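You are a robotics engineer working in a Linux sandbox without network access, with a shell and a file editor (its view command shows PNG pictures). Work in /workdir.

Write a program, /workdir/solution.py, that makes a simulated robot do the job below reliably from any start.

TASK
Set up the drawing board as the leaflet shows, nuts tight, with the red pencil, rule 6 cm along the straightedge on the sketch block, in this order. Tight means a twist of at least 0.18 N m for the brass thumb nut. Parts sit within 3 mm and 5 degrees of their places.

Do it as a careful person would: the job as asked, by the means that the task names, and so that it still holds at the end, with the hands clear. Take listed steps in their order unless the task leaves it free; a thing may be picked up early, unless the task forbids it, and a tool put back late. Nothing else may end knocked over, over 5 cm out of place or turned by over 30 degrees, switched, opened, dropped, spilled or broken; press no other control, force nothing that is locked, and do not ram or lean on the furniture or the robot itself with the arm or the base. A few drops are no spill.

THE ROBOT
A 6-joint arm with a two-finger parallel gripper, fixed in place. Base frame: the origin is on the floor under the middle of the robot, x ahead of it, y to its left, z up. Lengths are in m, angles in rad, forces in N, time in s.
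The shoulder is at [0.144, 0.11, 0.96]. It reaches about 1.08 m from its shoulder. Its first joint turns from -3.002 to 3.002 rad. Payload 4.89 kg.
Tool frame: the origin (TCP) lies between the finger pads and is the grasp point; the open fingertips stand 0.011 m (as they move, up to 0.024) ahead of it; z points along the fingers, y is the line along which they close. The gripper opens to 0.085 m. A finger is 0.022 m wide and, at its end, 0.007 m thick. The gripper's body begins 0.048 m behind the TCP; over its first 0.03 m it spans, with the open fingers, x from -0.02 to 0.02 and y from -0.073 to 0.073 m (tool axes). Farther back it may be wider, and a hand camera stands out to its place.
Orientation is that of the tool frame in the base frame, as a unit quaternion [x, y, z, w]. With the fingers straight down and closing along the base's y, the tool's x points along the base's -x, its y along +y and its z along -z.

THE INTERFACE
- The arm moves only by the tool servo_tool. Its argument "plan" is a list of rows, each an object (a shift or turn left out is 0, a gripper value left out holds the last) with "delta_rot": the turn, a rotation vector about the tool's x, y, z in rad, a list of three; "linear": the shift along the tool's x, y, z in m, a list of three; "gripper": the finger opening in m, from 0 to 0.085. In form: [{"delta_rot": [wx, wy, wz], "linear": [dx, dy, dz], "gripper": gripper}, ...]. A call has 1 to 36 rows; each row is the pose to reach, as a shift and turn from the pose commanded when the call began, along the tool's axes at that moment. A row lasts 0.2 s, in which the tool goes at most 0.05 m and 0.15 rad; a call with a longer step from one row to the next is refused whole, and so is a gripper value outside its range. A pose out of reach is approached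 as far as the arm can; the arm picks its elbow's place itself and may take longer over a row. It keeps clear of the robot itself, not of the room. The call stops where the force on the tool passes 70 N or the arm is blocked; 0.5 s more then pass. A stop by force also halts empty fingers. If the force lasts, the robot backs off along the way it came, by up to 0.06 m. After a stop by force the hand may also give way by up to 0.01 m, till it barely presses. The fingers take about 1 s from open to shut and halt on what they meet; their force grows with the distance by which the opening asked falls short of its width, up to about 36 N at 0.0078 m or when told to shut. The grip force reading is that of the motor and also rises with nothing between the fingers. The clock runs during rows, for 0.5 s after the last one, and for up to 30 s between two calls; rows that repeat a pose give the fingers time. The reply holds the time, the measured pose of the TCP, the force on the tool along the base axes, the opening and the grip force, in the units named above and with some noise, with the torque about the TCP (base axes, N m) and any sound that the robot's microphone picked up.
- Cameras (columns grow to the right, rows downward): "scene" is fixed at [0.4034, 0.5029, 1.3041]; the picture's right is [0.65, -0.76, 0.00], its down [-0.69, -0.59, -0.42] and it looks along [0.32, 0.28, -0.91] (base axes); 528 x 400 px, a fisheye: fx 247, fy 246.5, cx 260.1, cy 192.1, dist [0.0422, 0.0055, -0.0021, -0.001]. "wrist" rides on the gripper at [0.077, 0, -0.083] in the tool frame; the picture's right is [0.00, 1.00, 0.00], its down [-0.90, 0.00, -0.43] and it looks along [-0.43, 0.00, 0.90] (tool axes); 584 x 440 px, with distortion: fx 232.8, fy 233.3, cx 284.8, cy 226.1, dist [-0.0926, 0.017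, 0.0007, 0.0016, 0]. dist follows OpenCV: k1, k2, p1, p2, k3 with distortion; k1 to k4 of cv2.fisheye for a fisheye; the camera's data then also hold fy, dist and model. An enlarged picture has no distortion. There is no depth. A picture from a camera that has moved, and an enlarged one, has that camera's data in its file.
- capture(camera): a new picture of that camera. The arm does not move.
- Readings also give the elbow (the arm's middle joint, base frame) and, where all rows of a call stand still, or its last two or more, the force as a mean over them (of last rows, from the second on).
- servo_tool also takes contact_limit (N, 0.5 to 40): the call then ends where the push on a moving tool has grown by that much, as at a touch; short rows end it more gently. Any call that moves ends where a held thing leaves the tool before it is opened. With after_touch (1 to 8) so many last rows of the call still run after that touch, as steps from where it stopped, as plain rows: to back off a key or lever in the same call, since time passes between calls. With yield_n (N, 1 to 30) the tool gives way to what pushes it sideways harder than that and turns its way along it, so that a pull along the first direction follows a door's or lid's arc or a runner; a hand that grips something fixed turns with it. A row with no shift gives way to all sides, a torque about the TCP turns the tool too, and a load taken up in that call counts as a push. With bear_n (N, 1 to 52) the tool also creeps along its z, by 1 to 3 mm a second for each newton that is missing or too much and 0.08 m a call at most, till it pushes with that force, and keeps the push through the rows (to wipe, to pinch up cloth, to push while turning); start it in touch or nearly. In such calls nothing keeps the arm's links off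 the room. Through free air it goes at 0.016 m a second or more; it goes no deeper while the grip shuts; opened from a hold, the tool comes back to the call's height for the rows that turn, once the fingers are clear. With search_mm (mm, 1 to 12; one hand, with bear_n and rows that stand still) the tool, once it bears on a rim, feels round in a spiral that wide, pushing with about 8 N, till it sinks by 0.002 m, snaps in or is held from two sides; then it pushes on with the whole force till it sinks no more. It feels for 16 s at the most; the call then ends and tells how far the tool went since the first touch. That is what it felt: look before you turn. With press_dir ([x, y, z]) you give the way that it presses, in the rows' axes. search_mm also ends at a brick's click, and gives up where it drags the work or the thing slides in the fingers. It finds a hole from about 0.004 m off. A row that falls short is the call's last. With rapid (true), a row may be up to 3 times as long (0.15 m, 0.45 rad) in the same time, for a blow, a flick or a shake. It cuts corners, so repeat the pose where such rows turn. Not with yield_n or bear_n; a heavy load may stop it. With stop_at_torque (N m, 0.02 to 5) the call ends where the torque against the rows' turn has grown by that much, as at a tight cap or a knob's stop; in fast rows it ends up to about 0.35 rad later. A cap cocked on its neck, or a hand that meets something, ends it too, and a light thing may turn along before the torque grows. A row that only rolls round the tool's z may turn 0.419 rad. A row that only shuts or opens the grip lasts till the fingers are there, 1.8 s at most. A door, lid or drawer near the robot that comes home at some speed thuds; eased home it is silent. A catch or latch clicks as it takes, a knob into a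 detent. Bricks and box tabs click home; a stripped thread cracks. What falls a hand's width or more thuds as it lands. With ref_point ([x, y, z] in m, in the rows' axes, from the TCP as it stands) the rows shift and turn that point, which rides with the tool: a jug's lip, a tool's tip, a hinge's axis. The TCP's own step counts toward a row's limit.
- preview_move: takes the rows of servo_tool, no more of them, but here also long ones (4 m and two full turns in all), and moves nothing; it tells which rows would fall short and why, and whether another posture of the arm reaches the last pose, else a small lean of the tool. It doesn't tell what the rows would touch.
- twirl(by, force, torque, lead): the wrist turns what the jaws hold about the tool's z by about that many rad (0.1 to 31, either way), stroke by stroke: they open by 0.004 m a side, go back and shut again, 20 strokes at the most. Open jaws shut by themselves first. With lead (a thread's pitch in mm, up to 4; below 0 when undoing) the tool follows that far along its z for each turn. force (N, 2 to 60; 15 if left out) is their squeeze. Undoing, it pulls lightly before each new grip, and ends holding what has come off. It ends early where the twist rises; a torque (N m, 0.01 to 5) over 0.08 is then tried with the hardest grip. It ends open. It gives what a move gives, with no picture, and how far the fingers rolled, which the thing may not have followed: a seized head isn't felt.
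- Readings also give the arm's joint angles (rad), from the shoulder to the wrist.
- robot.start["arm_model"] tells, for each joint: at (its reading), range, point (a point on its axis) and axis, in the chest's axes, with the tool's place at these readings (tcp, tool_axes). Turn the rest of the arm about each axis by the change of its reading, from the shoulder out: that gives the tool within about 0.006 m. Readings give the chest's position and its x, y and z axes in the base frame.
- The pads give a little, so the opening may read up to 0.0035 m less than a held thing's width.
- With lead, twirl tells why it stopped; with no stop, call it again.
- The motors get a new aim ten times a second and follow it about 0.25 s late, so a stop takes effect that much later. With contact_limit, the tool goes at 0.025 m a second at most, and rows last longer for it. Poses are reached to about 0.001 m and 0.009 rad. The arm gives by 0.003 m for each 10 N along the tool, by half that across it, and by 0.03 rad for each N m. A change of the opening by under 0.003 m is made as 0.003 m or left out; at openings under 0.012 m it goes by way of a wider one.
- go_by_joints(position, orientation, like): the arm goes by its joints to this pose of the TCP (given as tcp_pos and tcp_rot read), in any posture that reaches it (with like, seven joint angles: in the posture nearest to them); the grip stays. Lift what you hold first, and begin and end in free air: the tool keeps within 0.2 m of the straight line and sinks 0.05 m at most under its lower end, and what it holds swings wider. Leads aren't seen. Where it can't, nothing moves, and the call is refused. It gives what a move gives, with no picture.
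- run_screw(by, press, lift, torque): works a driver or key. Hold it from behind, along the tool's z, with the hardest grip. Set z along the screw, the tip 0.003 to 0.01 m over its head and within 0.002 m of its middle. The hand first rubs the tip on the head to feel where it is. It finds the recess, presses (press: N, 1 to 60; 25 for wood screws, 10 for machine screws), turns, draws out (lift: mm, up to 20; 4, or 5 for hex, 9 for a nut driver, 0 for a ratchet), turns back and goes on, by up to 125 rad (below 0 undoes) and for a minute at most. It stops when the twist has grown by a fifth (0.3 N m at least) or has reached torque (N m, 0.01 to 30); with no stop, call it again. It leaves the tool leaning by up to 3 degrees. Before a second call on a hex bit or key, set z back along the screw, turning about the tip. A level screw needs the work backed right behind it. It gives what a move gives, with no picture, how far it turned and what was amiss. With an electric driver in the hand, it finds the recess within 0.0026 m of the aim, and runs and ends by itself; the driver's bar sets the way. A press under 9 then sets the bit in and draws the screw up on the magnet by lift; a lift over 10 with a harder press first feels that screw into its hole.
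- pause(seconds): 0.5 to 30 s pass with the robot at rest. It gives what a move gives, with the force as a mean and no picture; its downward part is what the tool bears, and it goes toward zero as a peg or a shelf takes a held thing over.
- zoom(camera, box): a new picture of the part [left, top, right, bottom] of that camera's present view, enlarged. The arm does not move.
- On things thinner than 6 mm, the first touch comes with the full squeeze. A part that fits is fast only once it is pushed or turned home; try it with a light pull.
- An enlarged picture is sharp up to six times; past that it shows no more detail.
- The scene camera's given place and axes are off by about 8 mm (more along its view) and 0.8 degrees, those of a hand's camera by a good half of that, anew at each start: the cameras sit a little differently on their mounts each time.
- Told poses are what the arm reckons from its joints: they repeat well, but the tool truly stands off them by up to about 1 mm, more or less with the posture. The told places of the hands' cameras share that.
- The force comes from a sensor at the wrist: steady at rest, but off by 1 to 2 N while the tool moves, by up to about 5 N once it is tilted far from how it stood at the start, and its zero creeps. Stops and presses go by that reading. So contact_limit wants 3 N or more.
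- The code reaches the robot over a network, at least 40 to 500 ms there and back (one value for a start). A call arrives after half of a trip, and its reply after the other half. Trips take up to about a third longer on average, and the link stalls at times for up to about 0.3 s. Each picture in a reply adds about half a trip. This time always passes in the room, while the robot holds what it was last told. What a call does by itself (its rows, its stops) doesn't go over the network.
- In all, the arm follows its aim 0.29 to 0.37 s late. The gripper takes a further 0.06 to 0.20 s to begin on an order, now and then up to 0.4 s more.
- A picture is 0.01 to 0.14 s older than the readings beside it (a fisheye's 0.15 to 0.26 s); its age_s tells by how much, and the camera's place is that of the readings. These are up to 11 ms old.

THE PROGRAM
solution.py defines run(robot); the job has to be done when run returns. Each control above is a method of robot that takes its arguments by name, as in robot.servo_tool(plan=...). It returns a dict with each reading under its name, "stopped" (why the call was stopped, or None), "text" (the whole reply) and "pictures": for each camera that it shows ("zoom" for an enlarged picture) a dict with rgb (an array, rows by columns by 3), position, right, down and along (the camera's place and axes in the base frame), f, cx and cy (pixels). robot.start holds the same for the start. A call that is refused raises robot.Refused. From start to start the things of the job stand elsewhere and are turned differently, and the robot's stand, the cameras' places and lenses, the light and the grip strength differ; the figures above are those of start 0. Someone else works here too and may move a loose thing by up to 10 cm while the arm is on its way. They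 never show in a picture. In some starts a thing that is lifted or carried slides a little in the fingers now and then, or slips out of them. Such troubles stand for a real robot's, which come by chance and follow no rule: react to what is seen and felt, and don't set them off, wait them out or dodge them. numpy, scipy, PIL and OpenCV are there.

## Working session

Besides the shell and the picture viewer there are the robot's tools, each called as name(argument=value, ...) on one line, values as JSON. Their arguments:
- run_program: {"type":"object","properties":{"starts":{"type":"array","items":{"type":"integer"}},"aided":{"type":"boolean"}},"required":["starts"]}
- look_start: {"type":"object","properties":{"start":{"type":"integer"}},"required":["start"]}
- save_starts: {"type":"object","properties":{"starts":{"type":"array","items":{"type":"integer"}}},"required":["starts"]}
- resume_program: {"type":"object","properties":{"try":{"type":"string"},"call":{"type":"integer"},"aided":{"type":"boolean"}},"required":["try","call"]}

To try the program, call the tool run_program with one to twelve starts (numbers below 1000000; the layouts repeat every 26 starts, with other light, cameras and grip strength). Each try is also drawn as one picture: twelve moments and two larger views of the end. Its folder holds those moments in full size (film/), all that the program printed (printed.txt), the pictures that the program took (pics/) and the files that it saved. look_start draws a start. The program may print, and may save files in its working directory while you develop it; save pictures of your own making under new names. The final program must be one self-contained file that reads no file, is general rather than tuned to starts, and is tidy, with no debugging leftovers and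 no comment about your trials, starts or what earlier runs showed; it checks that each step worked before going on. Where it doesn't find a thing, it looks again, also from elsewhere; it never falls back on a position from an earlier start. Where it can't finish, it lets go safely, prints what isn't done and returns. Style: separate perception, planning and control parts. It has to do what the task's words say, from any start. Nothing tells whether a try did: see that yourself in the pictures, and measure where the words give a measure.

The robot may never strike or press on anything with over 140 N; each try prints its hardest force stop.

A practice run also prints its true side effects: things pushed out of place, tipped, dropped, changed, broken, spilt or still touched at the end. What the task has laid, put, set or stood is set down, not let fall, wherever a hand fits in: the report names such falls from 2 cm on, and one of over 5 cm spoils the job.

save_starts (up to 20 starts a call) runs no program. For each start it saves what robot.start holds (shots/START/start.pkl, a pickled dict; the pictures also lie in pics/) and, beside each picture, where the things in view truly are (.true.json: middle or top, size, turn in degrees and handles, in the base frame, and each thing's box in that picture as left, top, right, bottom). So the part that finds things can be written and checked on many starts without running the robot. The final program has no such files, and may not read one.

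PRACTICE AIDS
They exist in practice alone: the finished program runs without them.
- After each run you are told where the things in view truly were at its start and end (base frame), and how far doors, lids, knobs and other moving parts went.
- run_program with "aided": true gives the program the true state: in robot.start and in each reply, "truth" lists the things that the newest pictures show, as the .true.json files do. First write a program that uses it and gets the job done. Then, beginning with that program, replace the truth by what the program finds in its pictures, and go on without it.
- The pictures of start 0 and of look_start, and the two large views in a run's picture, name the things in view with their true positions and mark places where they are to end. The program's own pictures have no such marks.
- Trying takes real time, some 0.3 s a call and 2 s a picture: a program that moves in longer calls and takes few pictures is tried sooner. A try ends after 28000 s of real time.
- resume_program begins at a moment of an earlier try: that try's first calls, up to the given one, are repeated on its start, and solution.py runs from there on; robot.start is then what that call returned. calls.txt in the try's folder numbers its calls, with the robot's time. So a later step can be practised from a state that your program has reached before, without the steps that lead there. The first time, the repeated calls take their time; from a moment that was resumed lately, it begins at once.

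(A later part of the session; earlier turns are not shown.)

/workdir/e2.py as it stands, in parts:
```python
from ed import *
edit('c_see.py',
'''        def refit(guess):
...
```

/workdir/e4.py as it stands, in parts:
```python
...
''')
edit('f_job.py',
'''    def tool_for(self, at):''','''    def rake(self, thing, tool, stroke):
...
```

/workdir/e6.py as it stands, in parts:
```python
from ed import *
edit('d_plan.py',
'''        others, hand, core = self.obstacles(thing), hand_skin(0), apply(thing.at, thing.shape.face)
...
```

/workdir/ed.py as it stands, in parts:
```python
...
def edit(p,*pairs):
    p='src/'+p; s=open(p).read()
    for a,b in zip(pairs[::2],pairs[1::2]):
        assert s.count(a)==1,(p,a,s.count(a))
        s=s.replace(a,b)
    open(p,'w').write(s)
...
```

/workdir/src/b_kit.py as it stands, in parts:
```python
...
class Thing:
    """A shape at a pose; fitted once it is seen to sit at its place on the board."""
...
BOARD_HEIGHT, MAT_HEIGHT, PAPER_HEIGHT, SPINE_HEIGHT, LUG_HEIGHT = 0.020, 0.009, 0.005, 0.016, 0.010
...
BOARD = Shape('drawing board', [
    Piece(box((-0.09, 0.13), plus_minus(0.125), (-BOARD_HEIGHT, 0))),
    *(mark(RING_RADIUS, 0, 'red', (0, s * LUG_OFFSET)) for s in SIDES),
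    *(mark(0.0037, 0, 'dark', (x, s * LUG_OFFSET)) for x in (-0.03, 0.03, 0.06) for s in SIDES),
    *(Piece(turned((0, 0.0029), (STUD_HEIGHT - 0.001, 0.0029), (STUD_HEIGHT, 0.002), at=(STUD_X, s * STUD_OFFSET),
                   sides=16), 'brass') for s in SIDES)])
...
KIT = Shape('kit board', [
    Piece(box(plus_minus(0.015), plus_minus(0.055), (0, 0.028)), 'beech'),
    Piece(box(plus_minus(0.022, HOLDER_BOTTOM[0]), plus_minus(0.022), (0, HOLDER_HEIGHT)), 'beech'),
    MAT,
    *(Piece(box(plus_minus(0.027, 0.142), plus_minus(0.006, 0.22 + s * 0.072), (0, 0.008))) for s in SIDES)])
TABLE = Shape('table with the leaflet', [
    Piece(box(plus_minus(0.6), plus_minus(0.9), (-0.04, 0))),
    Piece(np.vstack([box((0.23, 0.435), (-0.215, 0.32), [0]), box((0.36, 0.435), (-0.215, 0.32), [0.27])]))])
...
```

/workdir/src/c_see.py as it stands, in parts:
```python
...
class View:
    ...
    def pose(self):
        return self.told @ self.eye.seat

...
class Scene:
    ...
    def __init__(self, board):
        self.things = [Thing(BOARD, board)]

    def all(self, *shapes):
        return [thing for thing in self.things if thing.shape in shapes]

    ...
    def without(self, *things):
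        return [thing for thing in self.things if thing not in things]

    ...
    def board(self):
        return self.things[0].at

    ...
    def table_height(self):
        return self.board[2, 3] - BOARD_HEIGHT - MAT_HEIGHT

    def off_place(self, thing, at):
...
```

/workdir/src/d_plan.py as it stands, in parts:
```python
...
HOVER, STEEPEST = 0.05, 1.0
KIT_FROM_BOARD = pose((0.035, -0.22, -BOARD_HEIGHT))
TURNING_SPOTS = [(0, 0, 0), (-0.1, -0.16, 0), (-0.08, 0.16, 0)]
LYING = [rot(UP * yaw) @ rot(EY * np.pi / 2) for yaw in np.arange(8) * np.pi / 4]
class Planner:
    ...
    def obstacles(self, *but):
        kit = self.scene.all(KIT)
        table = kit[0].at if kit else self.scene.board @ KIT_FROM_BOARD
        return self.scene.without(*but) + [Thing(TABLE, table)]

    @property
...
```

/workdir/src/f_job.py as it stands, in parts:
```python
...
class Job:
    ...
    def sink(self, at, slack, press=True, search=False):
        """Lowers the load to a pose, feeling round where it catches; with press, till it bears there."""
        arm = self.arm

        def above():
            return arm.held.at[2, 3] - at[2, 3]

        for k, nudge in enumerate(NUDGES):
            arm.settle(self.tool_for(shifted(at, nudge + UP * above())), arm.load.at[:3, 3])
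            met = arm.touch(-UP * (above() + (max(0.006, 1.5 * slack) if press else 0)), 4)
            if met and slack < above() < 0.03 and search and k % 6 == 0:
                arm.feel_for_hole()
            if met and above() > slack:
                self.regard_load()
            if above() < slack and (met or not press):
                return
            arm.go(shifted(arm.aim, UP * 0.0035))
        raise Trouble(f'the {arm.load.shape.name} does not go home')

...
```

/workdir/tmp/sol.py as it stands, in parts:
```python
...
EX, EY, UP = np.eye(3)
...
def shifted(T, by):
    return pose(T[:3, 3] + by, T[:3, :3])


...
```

```bash
cd /workdir && python3 - <<'EOF'
from ed import edit
edit('d_plan.py','''KIT_FROM_BOARD = pose((0.035, -0.22, -BOARD_HEIGHT))
''','',
'''        kit = self.scene.all(KIT)
        table = kit[0].at if kit else self.scene.board @ KIT_FROM_BOARD
        return self.scene.without(*but) + [Thing(TABLE, table)]
''','''        return self.scene.without(*but) + [self.scene.table]
''')
edit('c_see.py','''        self.things = [Thing(BOARD, board)]
''','''        self.things = [Thing(BOARD, board)]
        self.table = Thing(TABLE, shifted(board, -UP * (BOARD_HEIGHT + MAT_HEIGHT)))
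''','''        return self.board[2, 3] - BOARD_HEIGHT - MAT_HEIGHT
''','''        return self.table.at[2, 3]
''')
edit('f_job.py','''(above() + (max(0.006, 1.5 * slack) if press else 0)), 4)''','''(above() + (0.018 if press else 0)), 4)''')
EOF
awk 'length>120{print FILENAME": "FNR}' src/[a-f]_*.py; cat build.py; cat t45.py; python3 -m pyflakes --version 2>&1 | head -1
```

```text
"""build.py            final program
build.py dev [code]    with logging
build.py resume TRY:CALL[,TRY:CALL] code"""
import glob,sys,pickle,base64,re
def source(): return ''.join(open(f).read() for f in sorted(glob.glob('/workdir/src/[a-h]_*.py')))
if __name__=='__main__':
    s=source(); a=sys.argv[1:]
    if a:
        res=None; code=a[1] if len(a)>1 else 'job.run()'
        if a[0]=='resume':
            ds=[]
            for tc in a[1].split(','):
                tr,call=tc.split(':')
                L=pickle.load(open(f'/workdir/runs/{tr}/log.pkl','rb')); d=[d for c,n,d in L['states'] if c==int(call)][0]
                t=float(re.findall(r'\[(\d+) c%s '%call,open(f'/workdir/runs/{tr}/dev.txt').read())[0])
                d.update(arm_model=L['arm_model'],chest=L['chest'],t=t,call=int(call)); ds.append(d)
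            res=base64.b64encode(pickle.dumps(ds)).decode(); code=a[2]
        s+=open('/workdir/src/z_dev.py').read()+f'_RESUME = {res!r}\n_CODE = {code!r}\n'
    open('/workdir/solution.py','w').write(s)
from t20 import *
import glob
from multiprocessing import Pool
def one(tr):
    L=log(tr); c=L['states'][0][0]; sc,pl=setup(tr,c); out=[tr]
    for shape,places in ((BLOCK,[BLOCK_PLACE]),(NUT,NUT_PLACES),(STRAIGHTEDGE,[STRAIGHTEDGE_PLACE]),(PEG,PEG_PLACES)):
        for place,th in zip(places,sc.loose(shape)):
            sc.settle(th); goal=sc.board@place.at
            if shape is STRAIGHTEDGE and th.at[:3,0]@goal[:3,0]<0: goal=goal@level_pose((0,0,0),np.pi)
            out.append(shape.name[-3:]+' '+solve(sc,pl,th,spun(goal) if shape.is_round else [goal]).replace(' GOAL','')); th.at=goal; th.fitted=True
    return '; '.join(out)
if __name__=='__main__':
    trs=[d[5:] for p in sys.argv[1:] for d in sorted(glob.glob(f'runs/{p}*'))]
    with Pool(4) as P:
        for r in P.imap(one,trs): print(r,flush=True)
python3.13: No module named pyflakes
```

```bash
cd /workdir && python3 build.py && wc solution.py && python3 -c "import solution" && timeout 500 python3 t45.py 031_start6 031_start9 031_start83 | cut -c1-260
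```

```text
 1888 10887 91877 solution.py
031_start66; ock 30>30 u100 1s; nut 12>15 u8 3s; nut 0>0 u12 0s; dge 0>0 u294 0s; peg 0>0 u13 1s; peg 0>0 u13 0s
031_start68; ock 0>0 u168 0s; nut 0>0 u12 1s; nut 12>0 u11 0s; dge 0>0 u294 1s; peg 0>0 u13 1s; peg 0>0 u13 0s
031_start90; ock 0>0 u168 0s; nut 0>0 u12 3s; nut 0>0 u12 1s; dge 0>0 u294 0s; peg 3>0 u13 0s; peg 0>0 u13 0s
031_start83; ock 0>0 u168 1s; nut 7>7 u12 3s; nut 0>0 u11 0s; dge 0>0 u294 0s; peg 0>0 u13 1s; peg 0>0 u13 0s
```

run_program(starts=[65,67,69,87,88,19,20,21,22,23,24,25], aided=false)

```text
start 65: the program ran to its end; ended at 1163 s after 586 calls; force stops 0; side effects: none; picture: runs/032_start65/film.png
truly, at the start (base frame, m): sketch block middle [0.73, 0.495, 0.747], turned -90.0 degrees; steel straightedge middle [0.872, 0.24, 0.757], turned -90.0 degrees; brass peg middle [0.624, 0.085, 0.761], turned 106.0 degrees; brass peg middle [0.924, -0.007, 0.752], turned 70.0 degrees; brass thumb nut middle [0.686, -0.045, 0.746], turned -121.0 degrees; brass thumb nut middle [0.788, 0.055, 0.746], turned -42.0 degrees; red pencil middle [0.828, 0.02, 0.815], turned -90.0 degrees; beech drawing board middle [0.715, 0.24, 0.762], turned -90.0 degrees; ruling kit board middle [0.75, 0.27, 0.762], turned -90.0 degrees
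truly, at the end (base frame, m): sketch block middle [0.726, 0.241, 0.767], turned -90.0 degrees; steel straightedge middle [0.695, 0.241, 0.774], turned -90.0 degrees; brass peg middle [0.695, 0.344, 0.772], turned 116.0 degrees; brass peg middle [0.695, 0.138, 0.772], turned 64.0 degrees; brass thumb nut middle [0.799, 0.185, 0.782], turned -143.0 degrees; brass thumb nut middle [0.799, 0.295, 0.782], turned -66.0 degrees; red pencil middle [0.831, 0.022, 0.815], turned -105.0 degrees; beech drawing board middle [0.714, 0.24, 0.762], turned -90.0 degrees; ruling kit board middle [0.75, 0.27, 0.762], turned -90.0 degrees; drawing board leaflet middle [1.028, 0.27, 0.863], turned -90.0 degrees
The line measures 6.2 cm.
The board is set up and the line is ruled.

start 67: the program ran to its end; ended at 1020 s after 575 calls; force stops 0; side effects: none; picture: runs/032_start67/film.png
truly, at the start (base frame, m): sketch block middle [0.65, 0.625, 0.747], turned -109.0 degrees; steel straightedge middle [0.779, 0.226, 0.755], turned -87.0 degrees; brass peg middle [0.776, 0.086, 0.761], turned -149.0 degrees; brass peg middle [0.561, 0.097, 0.761], turned -72.0 degrees; brass thumb nut middle [0.692, 0.026, 0.737], turned 59.0 degrees; brass thumb nut middle [0.504, 0.029, 0.739], turned 174.0 degrees; red pencil middle [0.728, 0.12, 0.815], turned -90.0 degrees
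truly, at the end (base frame, m): sketch block middle [0.625, 0.338, 0.767], turned -90.0 degrees; steel straightedge middle [0.594, 0.34, 0.774], turned -90.0 degrees; brass peg middle [0.593, 0.237, 0.772], turned -150.0 degrees; brass peg middle [0.595, 0.443, 0.772], turned -34.0 degrees; brass thumb nut middle [0.698, 0.393, 0.782], turned -42.0 degrees; brass thumb nut middle [0.697, 0.283, 0.782], turned -99.0 degrees; red pencil middle [0.732, 0.119, 0.815], turned -90.0 degrees; beech drawing board middle [0.613, 0.339, 0.762], turned -90.0 degrees; ruling kit board middle [0.65, 0.37, 0.762], turned -90.0 degrees; drawing board leaflet middle [0.933, 0.436, 0.863], turned -91.0 degrees
The line measures 6.2 cm.
The board is set up and the line is ruled.

start 69: the program ran to its end; ended at 1238 s after 664 calls; force stops 0; side effects: none; picture: runs/032_start69/film.png
truly, at the start (base frame, m): sketch block middle [0.68, 0.595, 0.747], turned -90.0 degrees; steel straightedge middle [0.822, 0.34, 0.757], turned -90.0 degrees; brass peg middle [0.661, 0.49, 0.761], turned 158.0 degrees; brass peg middle [0.646, 0.058, 0.761], turned 6.0 degrees; brass thumb nut middle [0.546, 0.179, 0.746], turned 95.0 degrees; brass thumb nut middle [0.785, 0.068, 0.746], turned 96.0 degrees; red pencil middle [0.778, 0.12, 0.815], turned -90.0 degrees
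truly, at the end (base frame, m): sketch block middle [0.678, 0.34, 0.767], turned -90.0 degrees; steel straightedge middle [0.647, 0.34, 0.774], turned -90.0 degrees; brass peg middle [0.646, 0.443, 0.772], turned -170.0 degrees; brass peg middle [0.647, 0.238, 0.772], turned 15.0 degrees; brass thumb nut middle [0.75, 0.396, 0.782], turned 72.0 degrees; brass thumb nut middle [0.75, 0.286, 0.782], turned 84.0 degrees; red pencil middle [0.778, 0.122, 0.815], turned -90.0 degrees; beech drawing board middle [0.665, 0.341, 0.762], turned -90.0 degrees; ruling kit board middle [0.7, 0.37, 0.762], turned -90.0 degrees; drawing board leaflet middle [0.978, 0.37, 0.863], turned -90.0 degrees
Mishap: the sketch block left the fingers.
Mishap: the thumb nut left the fingers.
Mishap: the straightedge left the fingers.
The line measures 6.1 cm.
The board is set up and the line is ruled.

start 87: the program ran to its end; ended at 1403 s after 623 calls; force stops 0; side effects: none; picture: runs/032_start87/film.png
truly, at the start (base frame, m): sketch block middle [0.809, 0.619, 0.747], turned -90.0 degrees; steel straightedge middle [0.872, 0.34, 0.757], turned -90.0 degrees; brass peg middle [0.892, 0.05, 0.761], turned -93.0 degrees; brass peg middle [0.605, 0.124, 0.761], turned -33.0 degrees; brass thumb nut middle [0.687, 0.044, 0.746], turned 170.0 degrees; brass thumb nut middle [0.795, 0.058, 0.746], turned 113.0 degrees; red pencil middle [0.828, 0.12, 0.815], turned -90.0 degrees; beech drawing board middle [0.715, 0.34, 0.762], turned -90.0 degrees
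truly, at the end (base frame, m): sketch block middle [0.727, 0.339, 0.767], turned -91.0 degrees; steel straightedge middle [0.695, 0.34, 0.774], turned -90.0 degrees; brass peg middle [0.694, 0.237, 0.772], turned -77.0 degrees; brass peg middle [0.696, 0.443, 0.772], turned 2.0 degrees; brass thumb nut middle [0.799, 0.284, 0.782], turned 154.0 degrees; brass thumb nut middle [0.8, 0.394, 0.782], turned 171.0 degrees; red pencil middle [0.828, 0.118, 0.815], turned -90.0 degrees; beech drawing board middle [0.714, 0.34, 0.762], turned -90.0 degrees; ruling kit board middle [0.75, 0.37, 0.762], turned -90.0 degrees; drawing board leaflet middle [1.028, 0.37, 0.863], turned -90.0 degrees
Mishap: the thumb nut left the fingers.
The line measures 6.1 cm.
The board is set up and the line is ruled.

start 88: the program ran to its end; ended at 973 s after 546 calls; force stops 0; side effects: none; picture: runs/032_start88/film.png
truly, at the start (base frame, m): sketch block middle [0.715, 0.531, 0.747], turned 178.0 degrees; steel straightedge middle [0.872, 0.24, 0.757], turned -90.0 degrees; brass peg middle [0.778, -0.012, 0.761], turned -72.0 degrees; brass peg middle [0.619, -0.071, 0.752], turned 34.0 degrees; brass thumb nut middle [0.816, -0.074, 0.737], turned -74.0 degrees; brass thumb nut middle [0.887, 0.089, 0.746], turned -85.0 degrees; red pencil middle [0.828, 0.02, 0.815], turned -90.0 degrees
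truly, at the end (base frame, m): sketch block middle [0.728, 0.24, 0.767], turned -90.0 degrees; steel straightedge middle [0.697, 0.24, 0.774], turned -90.0 degrees; brass peg middle [0.697, 0.343, 0.772], turned -53.0 degrees; brass peg middle [0.696, 0.137, 0.772], turned 34.0 degrees; brass thumb nut middle [0.8, 0.185, 0.782], turned 170.0 degrees; brass thumb nut middle [0.801, 0.295, 0.782], turned -21.0 degrees; red pencil middle [0.829, 0.019, 0.815], turned -105.0 degrees; beech drawing board middle [0.716, 0.24, 0.762], turned -90.0 degrees; ruling kit board middle [0.75, 0.27, 0.762], turned -90.0 degrees; drawing board leaflet middle [1.028, 0.27, 0.863], turned -90.0 degrees
The line measures 6.2 cm.
The board is set up and the line is ruled.

start 19: the program ran to its end; ended at 1018 s after 559 calls; force stops 0; side effects: none; picture: runs/032_start19/film.png
truly, at the start (base frame, m): sketch block middle [0.725, 0.511, 0.747], turned 103.0 degrees; steel straightedge middle [0.922, 0.24, 0.757], turned -90.0 degrees; brass peg middle [0.856, 0.081, 0.761], turned -6.0 degrees; brass peg middle [0.749, 0.051, 0.761], turned 148.0 degrees; brass thumb nut middle [0.973, -0.064, 0.737], turned 168.0 degrees; brass thumb nut middle [0.936, 0.059, 0.746], turned 166.0 degrees; red pencil middle [0.878, 0.02, 0.815], turned -90.0 degrees; beech drawing board middle [0.765, 0.24, 0.762], turned -90.0 degrees; ruling kit board middle [0.8, 0.27, 0.762], turned -90.0 degrees
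truly, at the end (base frame, m): sketch block middle [0.778, 0.241, 0.767], turned -90.0 degrees; steel straightedge middle [0.746, 0.241, 0.774], turned -90.0 degrees; brass peg middle [0.746, 0.344, 0.772], turned 40.0 degrees; brass peg middle [0.746, 0.138, 0.772], turned 148.0 degrees; brass thumb nut middle [0.85, 0.185, 0.782], turned 154.0 degrees; brass thumb nut middle [0.85, 0.295, 0.782], turned 76.0 degrees; red pencil middle [0.881, 0.019, 0.815], turned -105.0 degrees; beech drawing board middle [0.765, 0.24, 0.762], turned -90.0 degrees; ruling kit board middle [0.8, 0.27, 0.762], turned -90.0 degrees; drawing board leaflet middle [1.078, 0.27, 0.863], turned -90.0 degrees
The line measures 6.1 cm.
The board is set up and the line is ruled.

start 20: the program ran to its end; ended at 1043 s after 578 calls; force stops 0; side effects: none; picture: runs/032_start20/film.png
truly, at the start (base frame, m): sketch block middle [0.781, 0.479, 0.747], turned -92.0 degrees; steel straightedge middle [0.822, 0.24, 0.757], turned -90.0 degrees; brass peg middle [0.756, 0.09, 0.761], turned 111.0 degrees; brass peg middle [0.669, -0.039, 0.764], turned -54.0 degrees; brass thumb nut middle [0.638, 0.078, 0.746], turned 144.0 degrees; brass thumb nut middle [0.543, 0.026, 0.746], turned -164.0 degrees; red pencil middle [0.778, 0.02, 0.815], turned -90.0 degrees
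truly, at the end (base frame, m): sketch block middle [0.677, 0.239, 0.767], turned -90.0 degrees; steel straightedge middle [0.646, 0.241, 0.774], turned -90.0 degrees; brass peg middle [0.646, 0.344, 0.772], turned 78.0 degrees; brass peg middle [0.646, 0.137, 0.772], turned 45.0 degrees; brass thumb nut middle [0.75, 0.296, 0.782], turned 179.0 degrees; brass thumb nut middle [0.75, 0.186, 0.782], turned 177.0 degrees; red pencil middle [0.78, 0.019, 0.815], turned -105.0 degrees; beech drawing board middle [0.665, 0.24, 0.762], turned -90.0 degrees; ruling kit board middle [0.7, 0.27, 0.762], turned -90.0 degrees; drawing board leaflet middle [0.978, 0.27, 0.863], turned -90.0 degrees
The line measures 6.1 cm.
The board is set up and the line is ruled.

start 21: the program ran to its end; ended at 1172 s after 555 calls; force stops 0; side effects: none; picture: runs/032_start21/film.png
truly, at the start (base frame, m): sketch block middle [0.544, 0.594, 0.747], turned 95.0 degrees; steel straightedge middle [0.722, 0.29, 0.757], turned -90.0 degrees; brass peg middle [0.494, -0.021, 0.752], turned -10.0 degrees; brass peg middle [0.598, -0.021, 0.752], turned -101.0 degrees; brass thumb nut middle [0.753, 0.035, 0.746], turned 51.0 degrees; brass thumb nut middle [0.441, 0.097, 0.746], turned -152.0 degrees; red pencil middle [0.678, 0.07, 0.815], turned -90.0 degrees; beech drawing board middle [0.565, 0.29, 0.762], turned -90.0 degrees; ruling kit board middle [0.6, 0.32, 0.762], turned -90.0 degrees
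truly, at the end (base frame, m): sketch block middle [0.578, 0.289, 0.767], turned -90.0 degrees; steel straightedge middle [0.547, 0.29, 0.774], turned -90.0 degrees; brass peg middle [0.546, 0.187, 0.772], turned -14.0 degrees; brass peg middle [0.547, 0.393, 0.772], turned -69.0 degrees; brass thumb nut middle [0.65, 0.234, 0.782], turned 32.0 degrees; brass thumb nut middle [0.651, 0.344, 0.782], turned -164.0 degrees; red pencil middle [0.682, 0.069, 0.815], turned -90.0 degrees; beech drawing board middle [0.565, 0.289, 0.762], turned -90.0 degrees; ruling kit board middle [0.6, 0.32, 0.762], turned -90.0 degrees; drawing board leaflet middle [0.878, 0.32, 0.863], turned -90.0 degrees
The line measures 6.2 cm.
The board is set up and the line is ruled.

start 22: the program ran to its end; ended at 1405 s after 655 calls; force stops 0; side effects: none; picture: runs/032_start22/film.png
truly, at the start (base frame, m): sketch block middle [0.769, 0.626, 0.747], turned 64.0 degrees; steel straightedge middle [0.896, 0.117, 0.749], turned -90.0 degrees; brass peg middle [0.794, 0.193, 0.761], turned -70.0 degrees; brass thumb nut middle [0.625, 0.058, 0.746], turned 7.0 degrees; red pencil middle [0.828, 0.12, 0.815], turned -90.0 degrees
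truly, at the end (base frame, m): sketch block middle [0.726, 0.34, 0.767], turned -90.0 degrees; steel straightedge middle [0.696, 0.341, 0.774], turned -90.0 degrees; brass peg middle [0.696, 0.443, 0.772], turned -43.0 degrees; brass peg middle [0.695, 0.237, 0.772], turned 131.0 degrees; brass thumb nut middle [0.8, 0.284, 0.782], turned -8.0 degrees; brass thumb nut middle [0.8, 0.394, 0.782], turned -28.0 degrees; red pencil middle [0.828, 0.118, 0.815], turned -90.0 degrees; beech drawing board middle [0.715, 0.34, 0.762], turned -90.0 degrees; ruling kit board middle [0.75, 0.37, 0.762], turned -90.0 degrees; drawing board leaflet middle [1.035, 0.361, 0.863], turned -90.0 degrees
Mishap: the sketch block left the fingers.
Mishap: the straightedge does not go home.
While clearing up: there is no room for the straightedge.
While clearing up: there is no room for the straightedge.
The line measures 6.1 cm.
The board is set up and the line is ruled.

start 23: the program ran to its end; ended at 1059 s after 603 calls; force stops 0; side effects: none; picture: runs/032_start23/film.png
truly, at the start (base frame, m): sketch block middle [0.76, 0.534, 0.747], turned -13.0 degrees; steel straightedge middle [0.872, 0.24, 0.757], turned -90.0 degrees; brass peg middle [0.838, 0.079, 0.761], turned 86.0 degrees; brass peg middle [0.769, 0.094, 0.761], turned 95.0 degrees; brass thumb nut middle [0.883, -0.001, 0.746], turned -152.0 degrees; brass thumb nut middle [0.7, -0.051, 0.746], turned 40.0 degrees; red pencil middle [0.828, 0.02, 0.815], turned -90.0 degrees; beech drawing board middle [0.715, 0.24, 0.762], turned -90.0 degrees; ruling kit board middle [0.75, 0.27, 0.762], turned -90.0 degrees
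truly, at the end (base frame, m): sketch block middle [0.727, 0.239, 0.767], turned -90.0 degrees; steel straightedge middle [0.696, 0.239, 0.774], turned -90.0 degrees; brass peg middle [0.696, 0.136, 0.772], turned 59.0 degrees; brass peg middle [0.696, 0.343, 0.772], turned 108.0 degrees; brass thumb nut middle [0.8, 0.294, 0.782], turned 65.0 degrees; brass thumb nut middle [0.8, 0.184, 0.782], turned -2.0 degrees; red pencil middle [0.831, 0.02, 0.815], turned -105.0 degrees; beech drawing board middle [0.715, 0.24, 0.762], turned -90.0 degrees; ruling kit board middle [0.75, 0.27, 0.762], turned -90.0 degrees; drawing board leaflet middle [1.029, 0.298, 0.863], turned -92.0 degrees
Mishap: the sketch block left the fingers.
The line measures 6.2 cm.
The board is set up and the line is ruled.

start 24: the program ran to its end; ended at 1168 s after 639 calls; force stops 0; side effects: none; picture: runs/032_start24/film.png
truly, at the start (base frame, m): sketch block middle [0.693, 0.512, 0.747], turned 97.0 degrees; steel straightedge middle [0.772, 0.24, 0.757], turned -90.0 degrees; brass peg middle [0.53, 0.091, 0.761], turned -133.0 degrees; brass peg middle [0.804, 0.02, 0.761], turned -148.0 degrees; brass thumb nut middle [0.755, 0.066, 0.746], turned -124.0 degrees; brass thumb nut middle [0.667, 0.036, 0.746], turned -153.0 degrees; red pencil middle [0.728, 0.02, 0.815], turned -90.0 degrees; beech drawing board middle [0.615, 0.24, 0.762], turned -90.0 degrees; ruling kit board middle [0.65, 0.27, 0.762], turned -90.0 degrees
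truly, at the end (base frame, m): sketch block middle [0.626, 0.24, 0.767], turned -90.0 degrees; steel straightedge middle [0.596, 0.241, 0.774], turned -91.0 degrees; brass peg middle [0.596, 0.344, 0.772], turned -118.0 degrees; brass peg middle [0.594, 0.138, 0.771], turned -78.0 degrees; brass thumb nut middle [0.7, 0.294, 0.782], turned -18.0 degrees; brass thumb nut middle [0.699, 0.184, 0.782], turned 174.0 degrees; red pencil middle [0.732, 0.019, 0.815], turned -105.0 degrees; beech drawing board middle [0.615, 0.24, 0.762], turned -91.0 degrees; ruling kit board middle [0.65, 0.27, 0.762], turned -90.0 degrees; drawing board leaflet middle [0.931, 0.31, 0.863], turned -91.0 degrees
The line measures 6.2 cm.
The board is set up and the line is ruled.

start 25: the program ran to its end; ended at 952 s after 562 calls; force stops 0; side effects: none; picture: runs/032_start25/film.png
truly, at the start (base frame, m): sketch block middle [0.701, 0.462, 0.747], turned -176.0 degrees; steel straightedge middle [0.872, 0.262, 0.757], turned -94.0 degrees; brass peg middle [0.8, 0.339, 0.761], turned -149.0 degrees; brass peg middle [0.607, -0.073, 0.761], turned 99.0 degrees; brass thumb nut middle [0.695, -0.107, 0.746], turned 124.0 degrees; brass thumb nut middle [0.772, -0.102, 0.746], turned 112.0 degrees; red pencil middle [0.828, -0.03, 0.815], turned -90.0 degrees; beech drawing board middle [0.715, 0.19, 0.762], turned -90.0 degrees; ruling kit board middle [0.75, 0.22, 0.762], turned -90.0 degrees
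truly, at the end (base frame, m): sketch block middle [0.728, 0.19, 0.767], turned -90.0 degrees; steel straightedge middle [0.696, 0.191, 0.774], turned -90.0 degrees; brass peg middle [0.696, 0.294, 0.772], turned -135.0 degrees; brass peg middle [0.696, 0.087, 0.772], turned 100.0 degrees; brass thumb nut middle [0.8, 0.135, 0.782], turned 102.0 degrees; brass thumb nut middle [0.8, 0.245, 0.782], turned 100.0 degrees; red pencil middle [0.831, -0.03, 0.815], turned -104.0 degrees; beech drawing board middle [0.715, 0.19, 0.762], turned -90.0 degrees; ruling kit board middle [0.75, 0.22, 0.762], turned -90.0 degrees; drawing board leaflet middle [1.023, 0.239, 0.863], turned -90.0 degrees
The line measures 6.2 cm.
The board is set up and the line is ruled.
```

View /workdir/runs/032_start22/film.png

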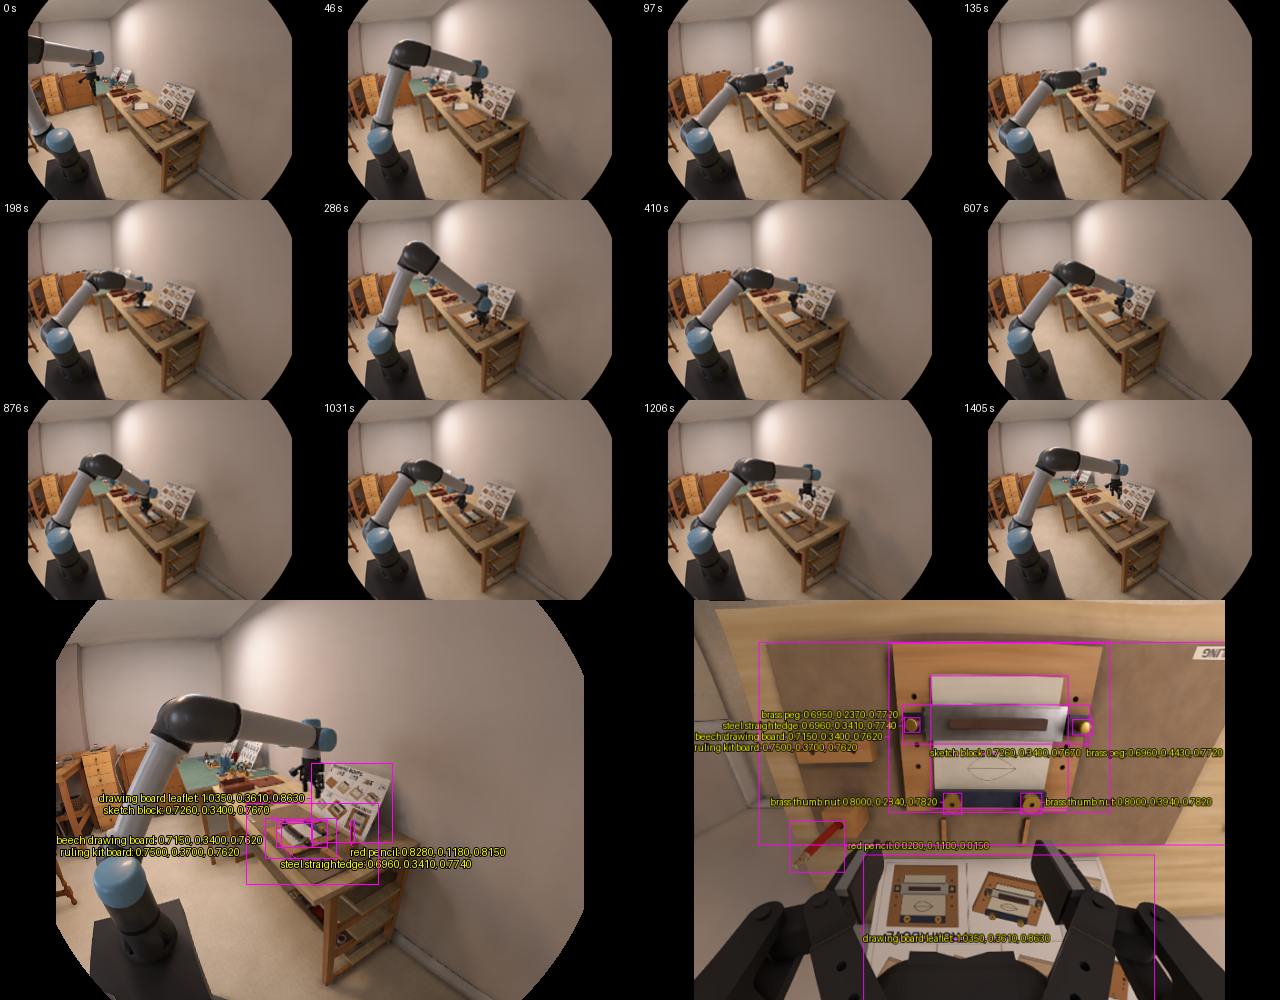

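```bash
cd /workdir && ls runs/032_start22 runs/032_start22/film && ls runs/032_start22/pics | wc -l && head -c 1500 runs/032_start22/calls.txt && grep -n -i "left the\|thud\|heard" runs/032_start22/calls.txt | cut -c1-260 | head
```

```text
runs/032_start22:
calls.txt
film
film.png
pics
printed.txt
solution.py

runs/032_start22/film:
00_0s.png
01_46s.png
02_97s.png
03_135s.png
04_198s.png
05_286s.png
06_410s.png
07_607s.png
08_876s.png
09_1031s.png
10_1206s.png
11_1405s.png
516
1 1.3 s servo_tool
2 4.5 s servo_tool
3 5.0 s capture
4 8.3 s servo_tool
5 8.8 s capture
6 11.4 s servo_tool
7 11.9 s capture
8 15.2 s servo_tool
9 15.6 s capture
10 18.3 s servo_tool
11 18.7 s capture
12 22.0 s servo_tool
13 22.4 s capture
14 28.7 s servo_tool
15 29.1 s capture
16 36.1 s servo_tool
17 39.3 s servo_tool
18 39.8 s capture
19 46.1 s servo_tool
20 46.5 s capture
21 49.8 s servo_tool
22 50.2 s capture
23 53.8 s servo_tool
24 54.2 s capture
25 57.1 s servo_tool
26 57.5 s capture
27 60.2 s servo_tool
28 60.7 s capture
29 63.4 s servo_tool
30 63.8 s capture
31 70.1 s servo_tool
32 70.5 s capture
33 73.8 s servo_tool
34 74.3 s capture
35 82.1 s servo_tool
36 82.5 s capture
37 85.4 s servo_tool
38 85.8 s capture
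39 88.5 s servo_tool
40 88.9 s capture
41 91.7 s servo_tool
42 92.1 s capture
43 96.7 s servo_tool
44 97.1 s capture
45 97.8 s zoom
46 100.9 s servo_tool
47 101.3 s capture
48 102.0 s zoom
49 104.5 s servo_tool
50 105.0 s capture
51 105.6 s zoom
52 109.1 s servo_tool
53 112.8 s servo_tool
54 113.3 s zoom
55 115.0 s servo_tool
56 116.6 s servo_tool
57 119.7 s servo_tool
58 121.6 s servo_tool
59 123.3 s servo_tool
60 128.3 s servo_tool
61 130.4 s servo_tool
62 133.3 s servo_tool
63 135.2 s servo_tool
64 139.5 s servo_tool
65 141.8 s servo_tool
66 142.2 s capture
67 145.1 s servo_tool
68 145.6 s capture
69 149.1 s servo_tool
70 149.5 s capture
71 152.8 s servo_tool
72 153.3 s capture
73 158.1 s servo_tool
74 158.6 s capture
75 159.2 s zoom
76 161.7 s servo_tool
7
```

```bash
cd /workdir && ls runs/032_start22/pics | tail -24 | tr '\n' ' '; echo; awk 'NR>300 && NR<470{printf "%s:%s:%s ", $1,$2,substr($4,1,1)}' runs/032_start22/calls.txt
```

```text
694_zoom.json 694_zoom.png 696_wrist.json 696_wrist.png 697_zoom.json 697_zoom.png 698_zoom.json 698_zoom.png 700_wrist.json 700_wrist.png 701_zoom.json 701_zoom.png 703_wrist.json 703_wrist.png 704_zoom.json 704_zoom.png 706_wrist.json 706_wrist.png 707_zoom.json 707_zoom.png 709_wrist.json 709_wrist.png 710_zoom.json 710_zoom.png 
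301:754.3:z 302:758.5:s 303:758.9:c 304:759.5:z 305:760.2:z 306:764.3:s 307:771.0:s 308:771.5:c 309:773.3:s 310:774.7:s 311:777.8:s 312:779.7:s 313:781.4:s 314:790.5:s 315:797.6:s 316:798.0:c 317:798.8:c 318:800.9:s 319:802.4:s 320:803.9:s 321:805.3:s 322:807.9:s 323:808.3:c 324:810.0:s 325:811.5:s 326:813.9:s 327:814.3:c 328:816.1:s 329:817.6:s 330:819.8:s 331:820.2:c 332:822.0:s 333:823.5:s 334:825.8:s 335:826.2:c 336:828.0:s 337:829.5:s 338:831.9:s 339:832.3:c 340:834.1:s 341:835.6:s 342:837.1:s 343:838.6:s 344:840.8:s 345:841.2:c 346:843.0:s 347:844.4:s 348:845.9:s 349:847.4:s 350:849.7:s 351:850.2:c 352:852.0:s 353:853.4:s 354:856.0:s 355:856.5:c 356:858.2:s 357:859.7:s 358:861.1:s 359:862.6:s 360:864.9:s 361:865.3:c 362:867.1:s 363:868.6:s 364:870.1:s 365:871.5:s 366:873.9:s 367:874.3:c 368:876.2:s 369:877.6:s 370:880.0:s 371:880.4:c 372:882.2:s 373:883.7:s 374:886.4:s 375:886.8:c 376:888.6:s 377:890.1:s 378:892.4:s 379:892.8:c 380:894.6:s 381:896.1:s 382:898.5:s 383:898.9:c 384:900.7:s 385:903.2:s 386:905.7:s 387:911.3:s 388:912.9:s 389:915.4:s 390:917.1:s 391:918.5:s 392:921.4:s 393:923.1:s 394:928.0:s 395:930.1:s 396:930.5:c 397:931.1:z 398:931.8:z 399:935.9:s 400:936.3:c 401:936.9:z 402:937.6:z 403:941.1:s 404:941.5:c 405:942.2:z 406:942.8:z 407:946.2:s 408:946.6:c 409:947.3:z 410:947.9:z 411:951.4:s 412:951.9:c 413:952.5:z 414:953.2:z 415:957.3:s 416:957.7:c 417:958.4:z 418:959.0:z 419:963.5:s 420:964.0:c 421:967.2:s 422:967.7:c 423:971.2:s 424:971.7:c 425:975.0:s 426:975.4:c 427:978.9:s 428:979.3:c 429:980.0:z 430:983.5:s 431:984.0:c 432:984.6:z 433:988.1:s 434:988.5:c 435:989.2:z 436:992.0:s 437:995.6:s 438:996.1:z 439:997.8:s 440:1000.9:s 441:1002.8:s 442:1004.5:s 443:1012.9:s 444:1015.2:s 445:1015.6:z 446:1016.3:c 447:1017.0:z 448:1019.0:s 449:1020.5:s 450:1024.4:s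 451:1025.8:s 452:1030.9:s 453:1032.6:s 454:1035.0:s 455:1036.7:s 456:1039.6:s 457:1041.7:s 458:1042.1:c 459:1042.8:z 460:1043.4:z 461:1047.6:s 462:1048.0:c 463:1048.6:z 464:1049.3:z 465:1052.8:s 466:1053.2:c 467:1053.8:z 468:1054.5:z 469:1058.4:s 
```

```bash
cd /workdir && cat > pv.py <<'EOF'
import sys,glob,cv2,numpy as np
def sheet(files,cols=3,size=(584,440)):
    ims=[]
    for f in files:
        im=cv2.resize(cv2.imread(f),size,interpolation=cv2.INTER_AREA); cv2.putText(im,f.split('/')[1][4:]+' '+f.split('/')[-1][:-4],(5,20),0,0.6,(255,0,255),2); ims.append(im)
    while len(ims)%cols: ims.append(0*ims[0])
    cv2.imwrite('tmp/v.png',np.vstack([np.hstack(ims[i:i+cols]) for i in range(0,len(ims),cols)]))
if __name__=='__main__':
    sheet([glob.glob(f'runs/{sys.argv[1]}/pics/{int(n):03d}_*.png')[0] for n in sys.argv[2:]])
EOF
ls runs/032_start22/pics | grep png | awk -F_ '$1>310 && $1<470' | tr '\n' ' '
```

```text
322_wrist.png 323_zoom.png 325_wrist.png 326_zoom.png 328_wrist.png 329_zoom.png 331_wrist.png 333_wrist.png 335_wrist.png 337_wrist.png 340_wrist.png 341_zoom.png 342_zoom.png 344_wrist.png 345_zoom.png 346_zoom.png 348_wrist.png 349_zoom.png 350_zoom.png 353_wrist.png 362_wrist.png 363_wrist.png 369_wrist.png 373_wrist.png 377_wrist.png 381_wrist.png 385_wrist.png 392_wrist.png 398_wrist.png 402_wrist.png 408_wrist.png 414_wrist.png 419_wrist.png 423_wrist.png 427_wrist.png 431_wrist.png 445_wrist.png 446_zoom.png 447_zoom.png 449_wrist.png 450_zoom.png 451_zoom.png 453_wrist.png 454_zoom.png 455_zoom.png 457_wrist.png 458_zoom.png 459_zoom.png 461_wrist.png 462_zoom.png 463_zoom.png 465_wrist.png 466_zoom.png 467_zoom.png 469_wrist.png 
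```

```bash
cd /workdir && python3 pv.py 032_start22 340 344 353 362 369 392 431 445 449
```

```text
(no output)
```

View /workdir/tmp/v.png

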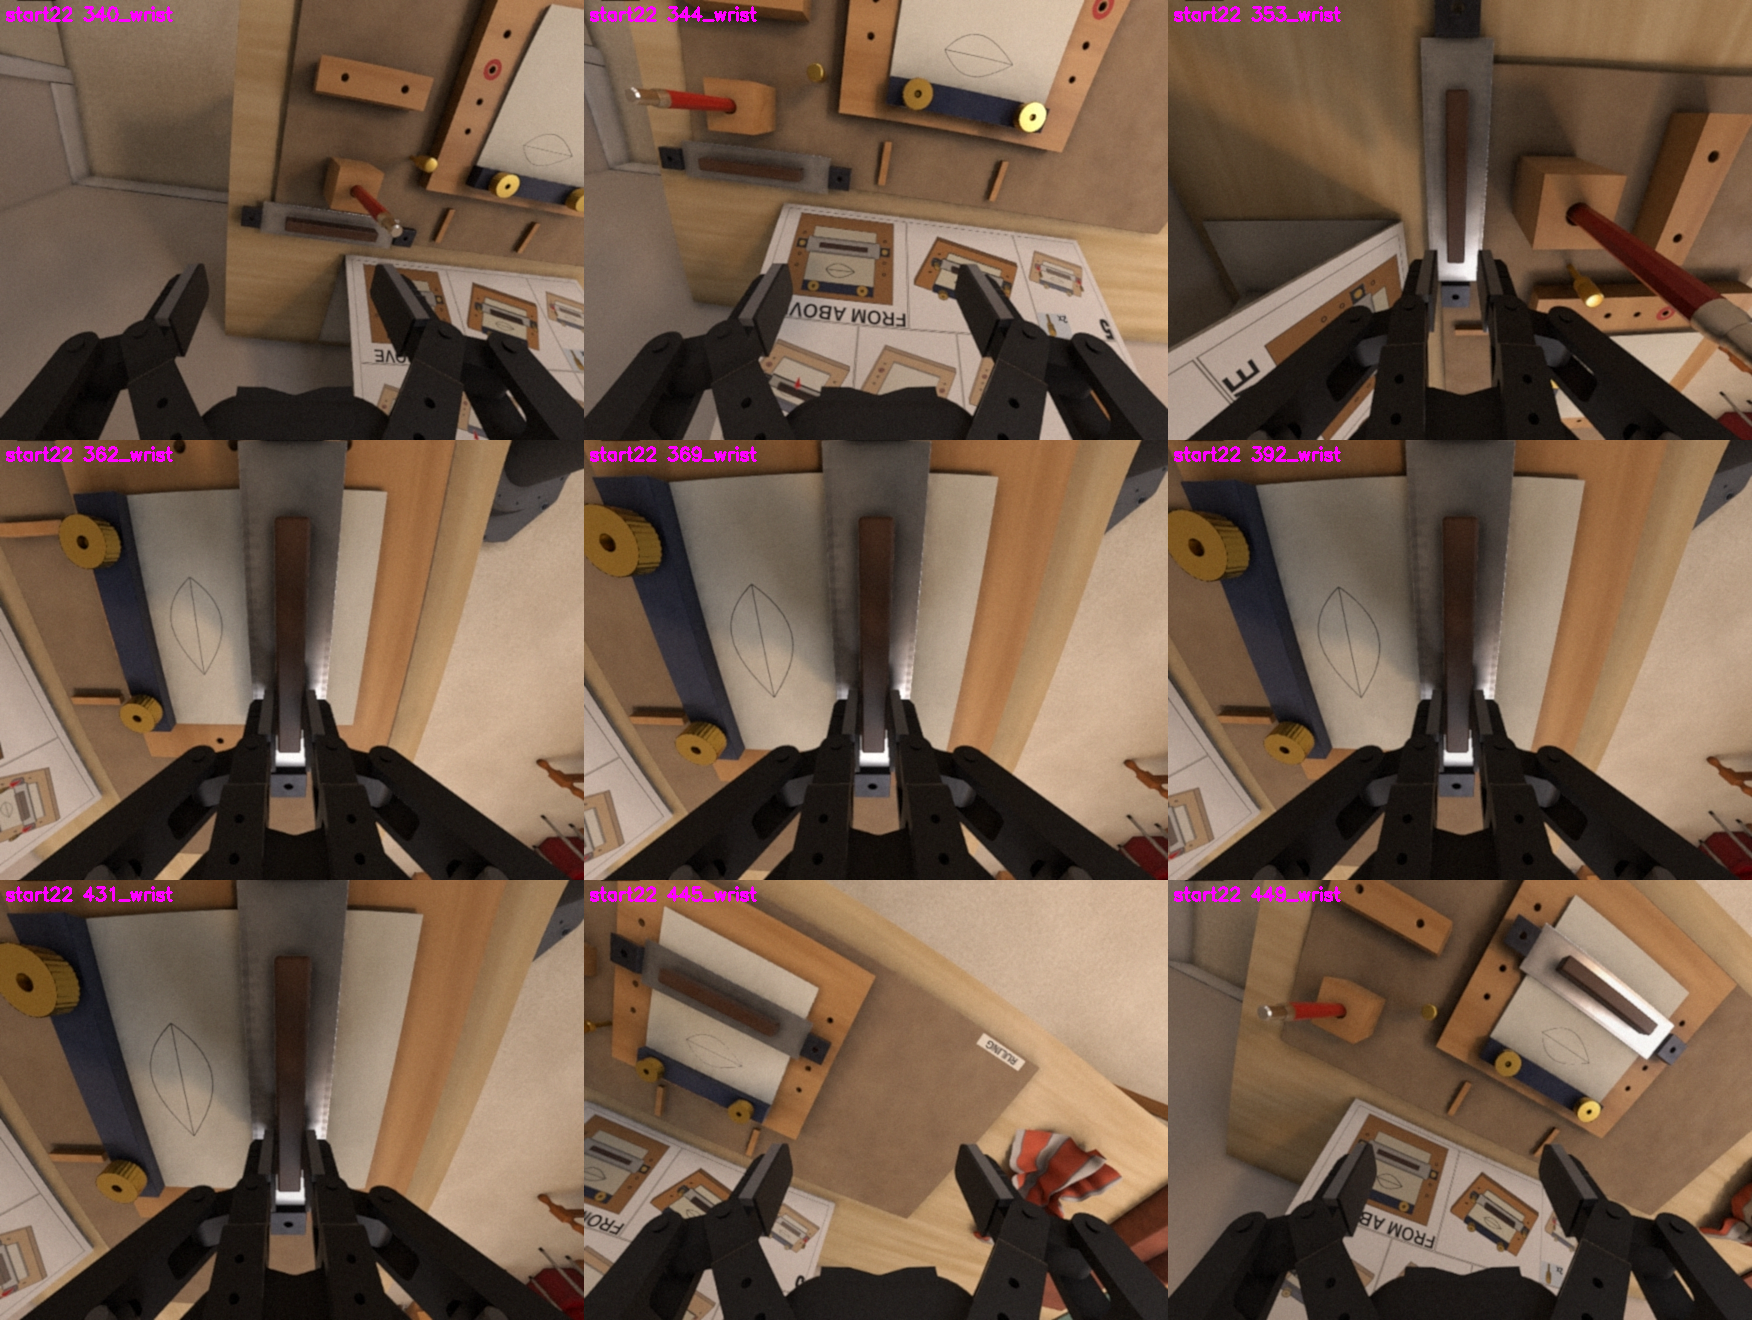

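```bash
cd /workdir && python3 - <<'EOF'
from pv import *
files=[]
for s in [65,67,69,87,88,19,20,21,22,23,24,25]:
    z=sorted(glob.glob(f'runs/032_start{s}/pics/*_zoom.png'),key=lambda f:int(f.split('/')[-1].split('_')[0]))
    files.append(z[-4])
sheet(files,4,(488,368))
EOF
```

```text
(no output)
```

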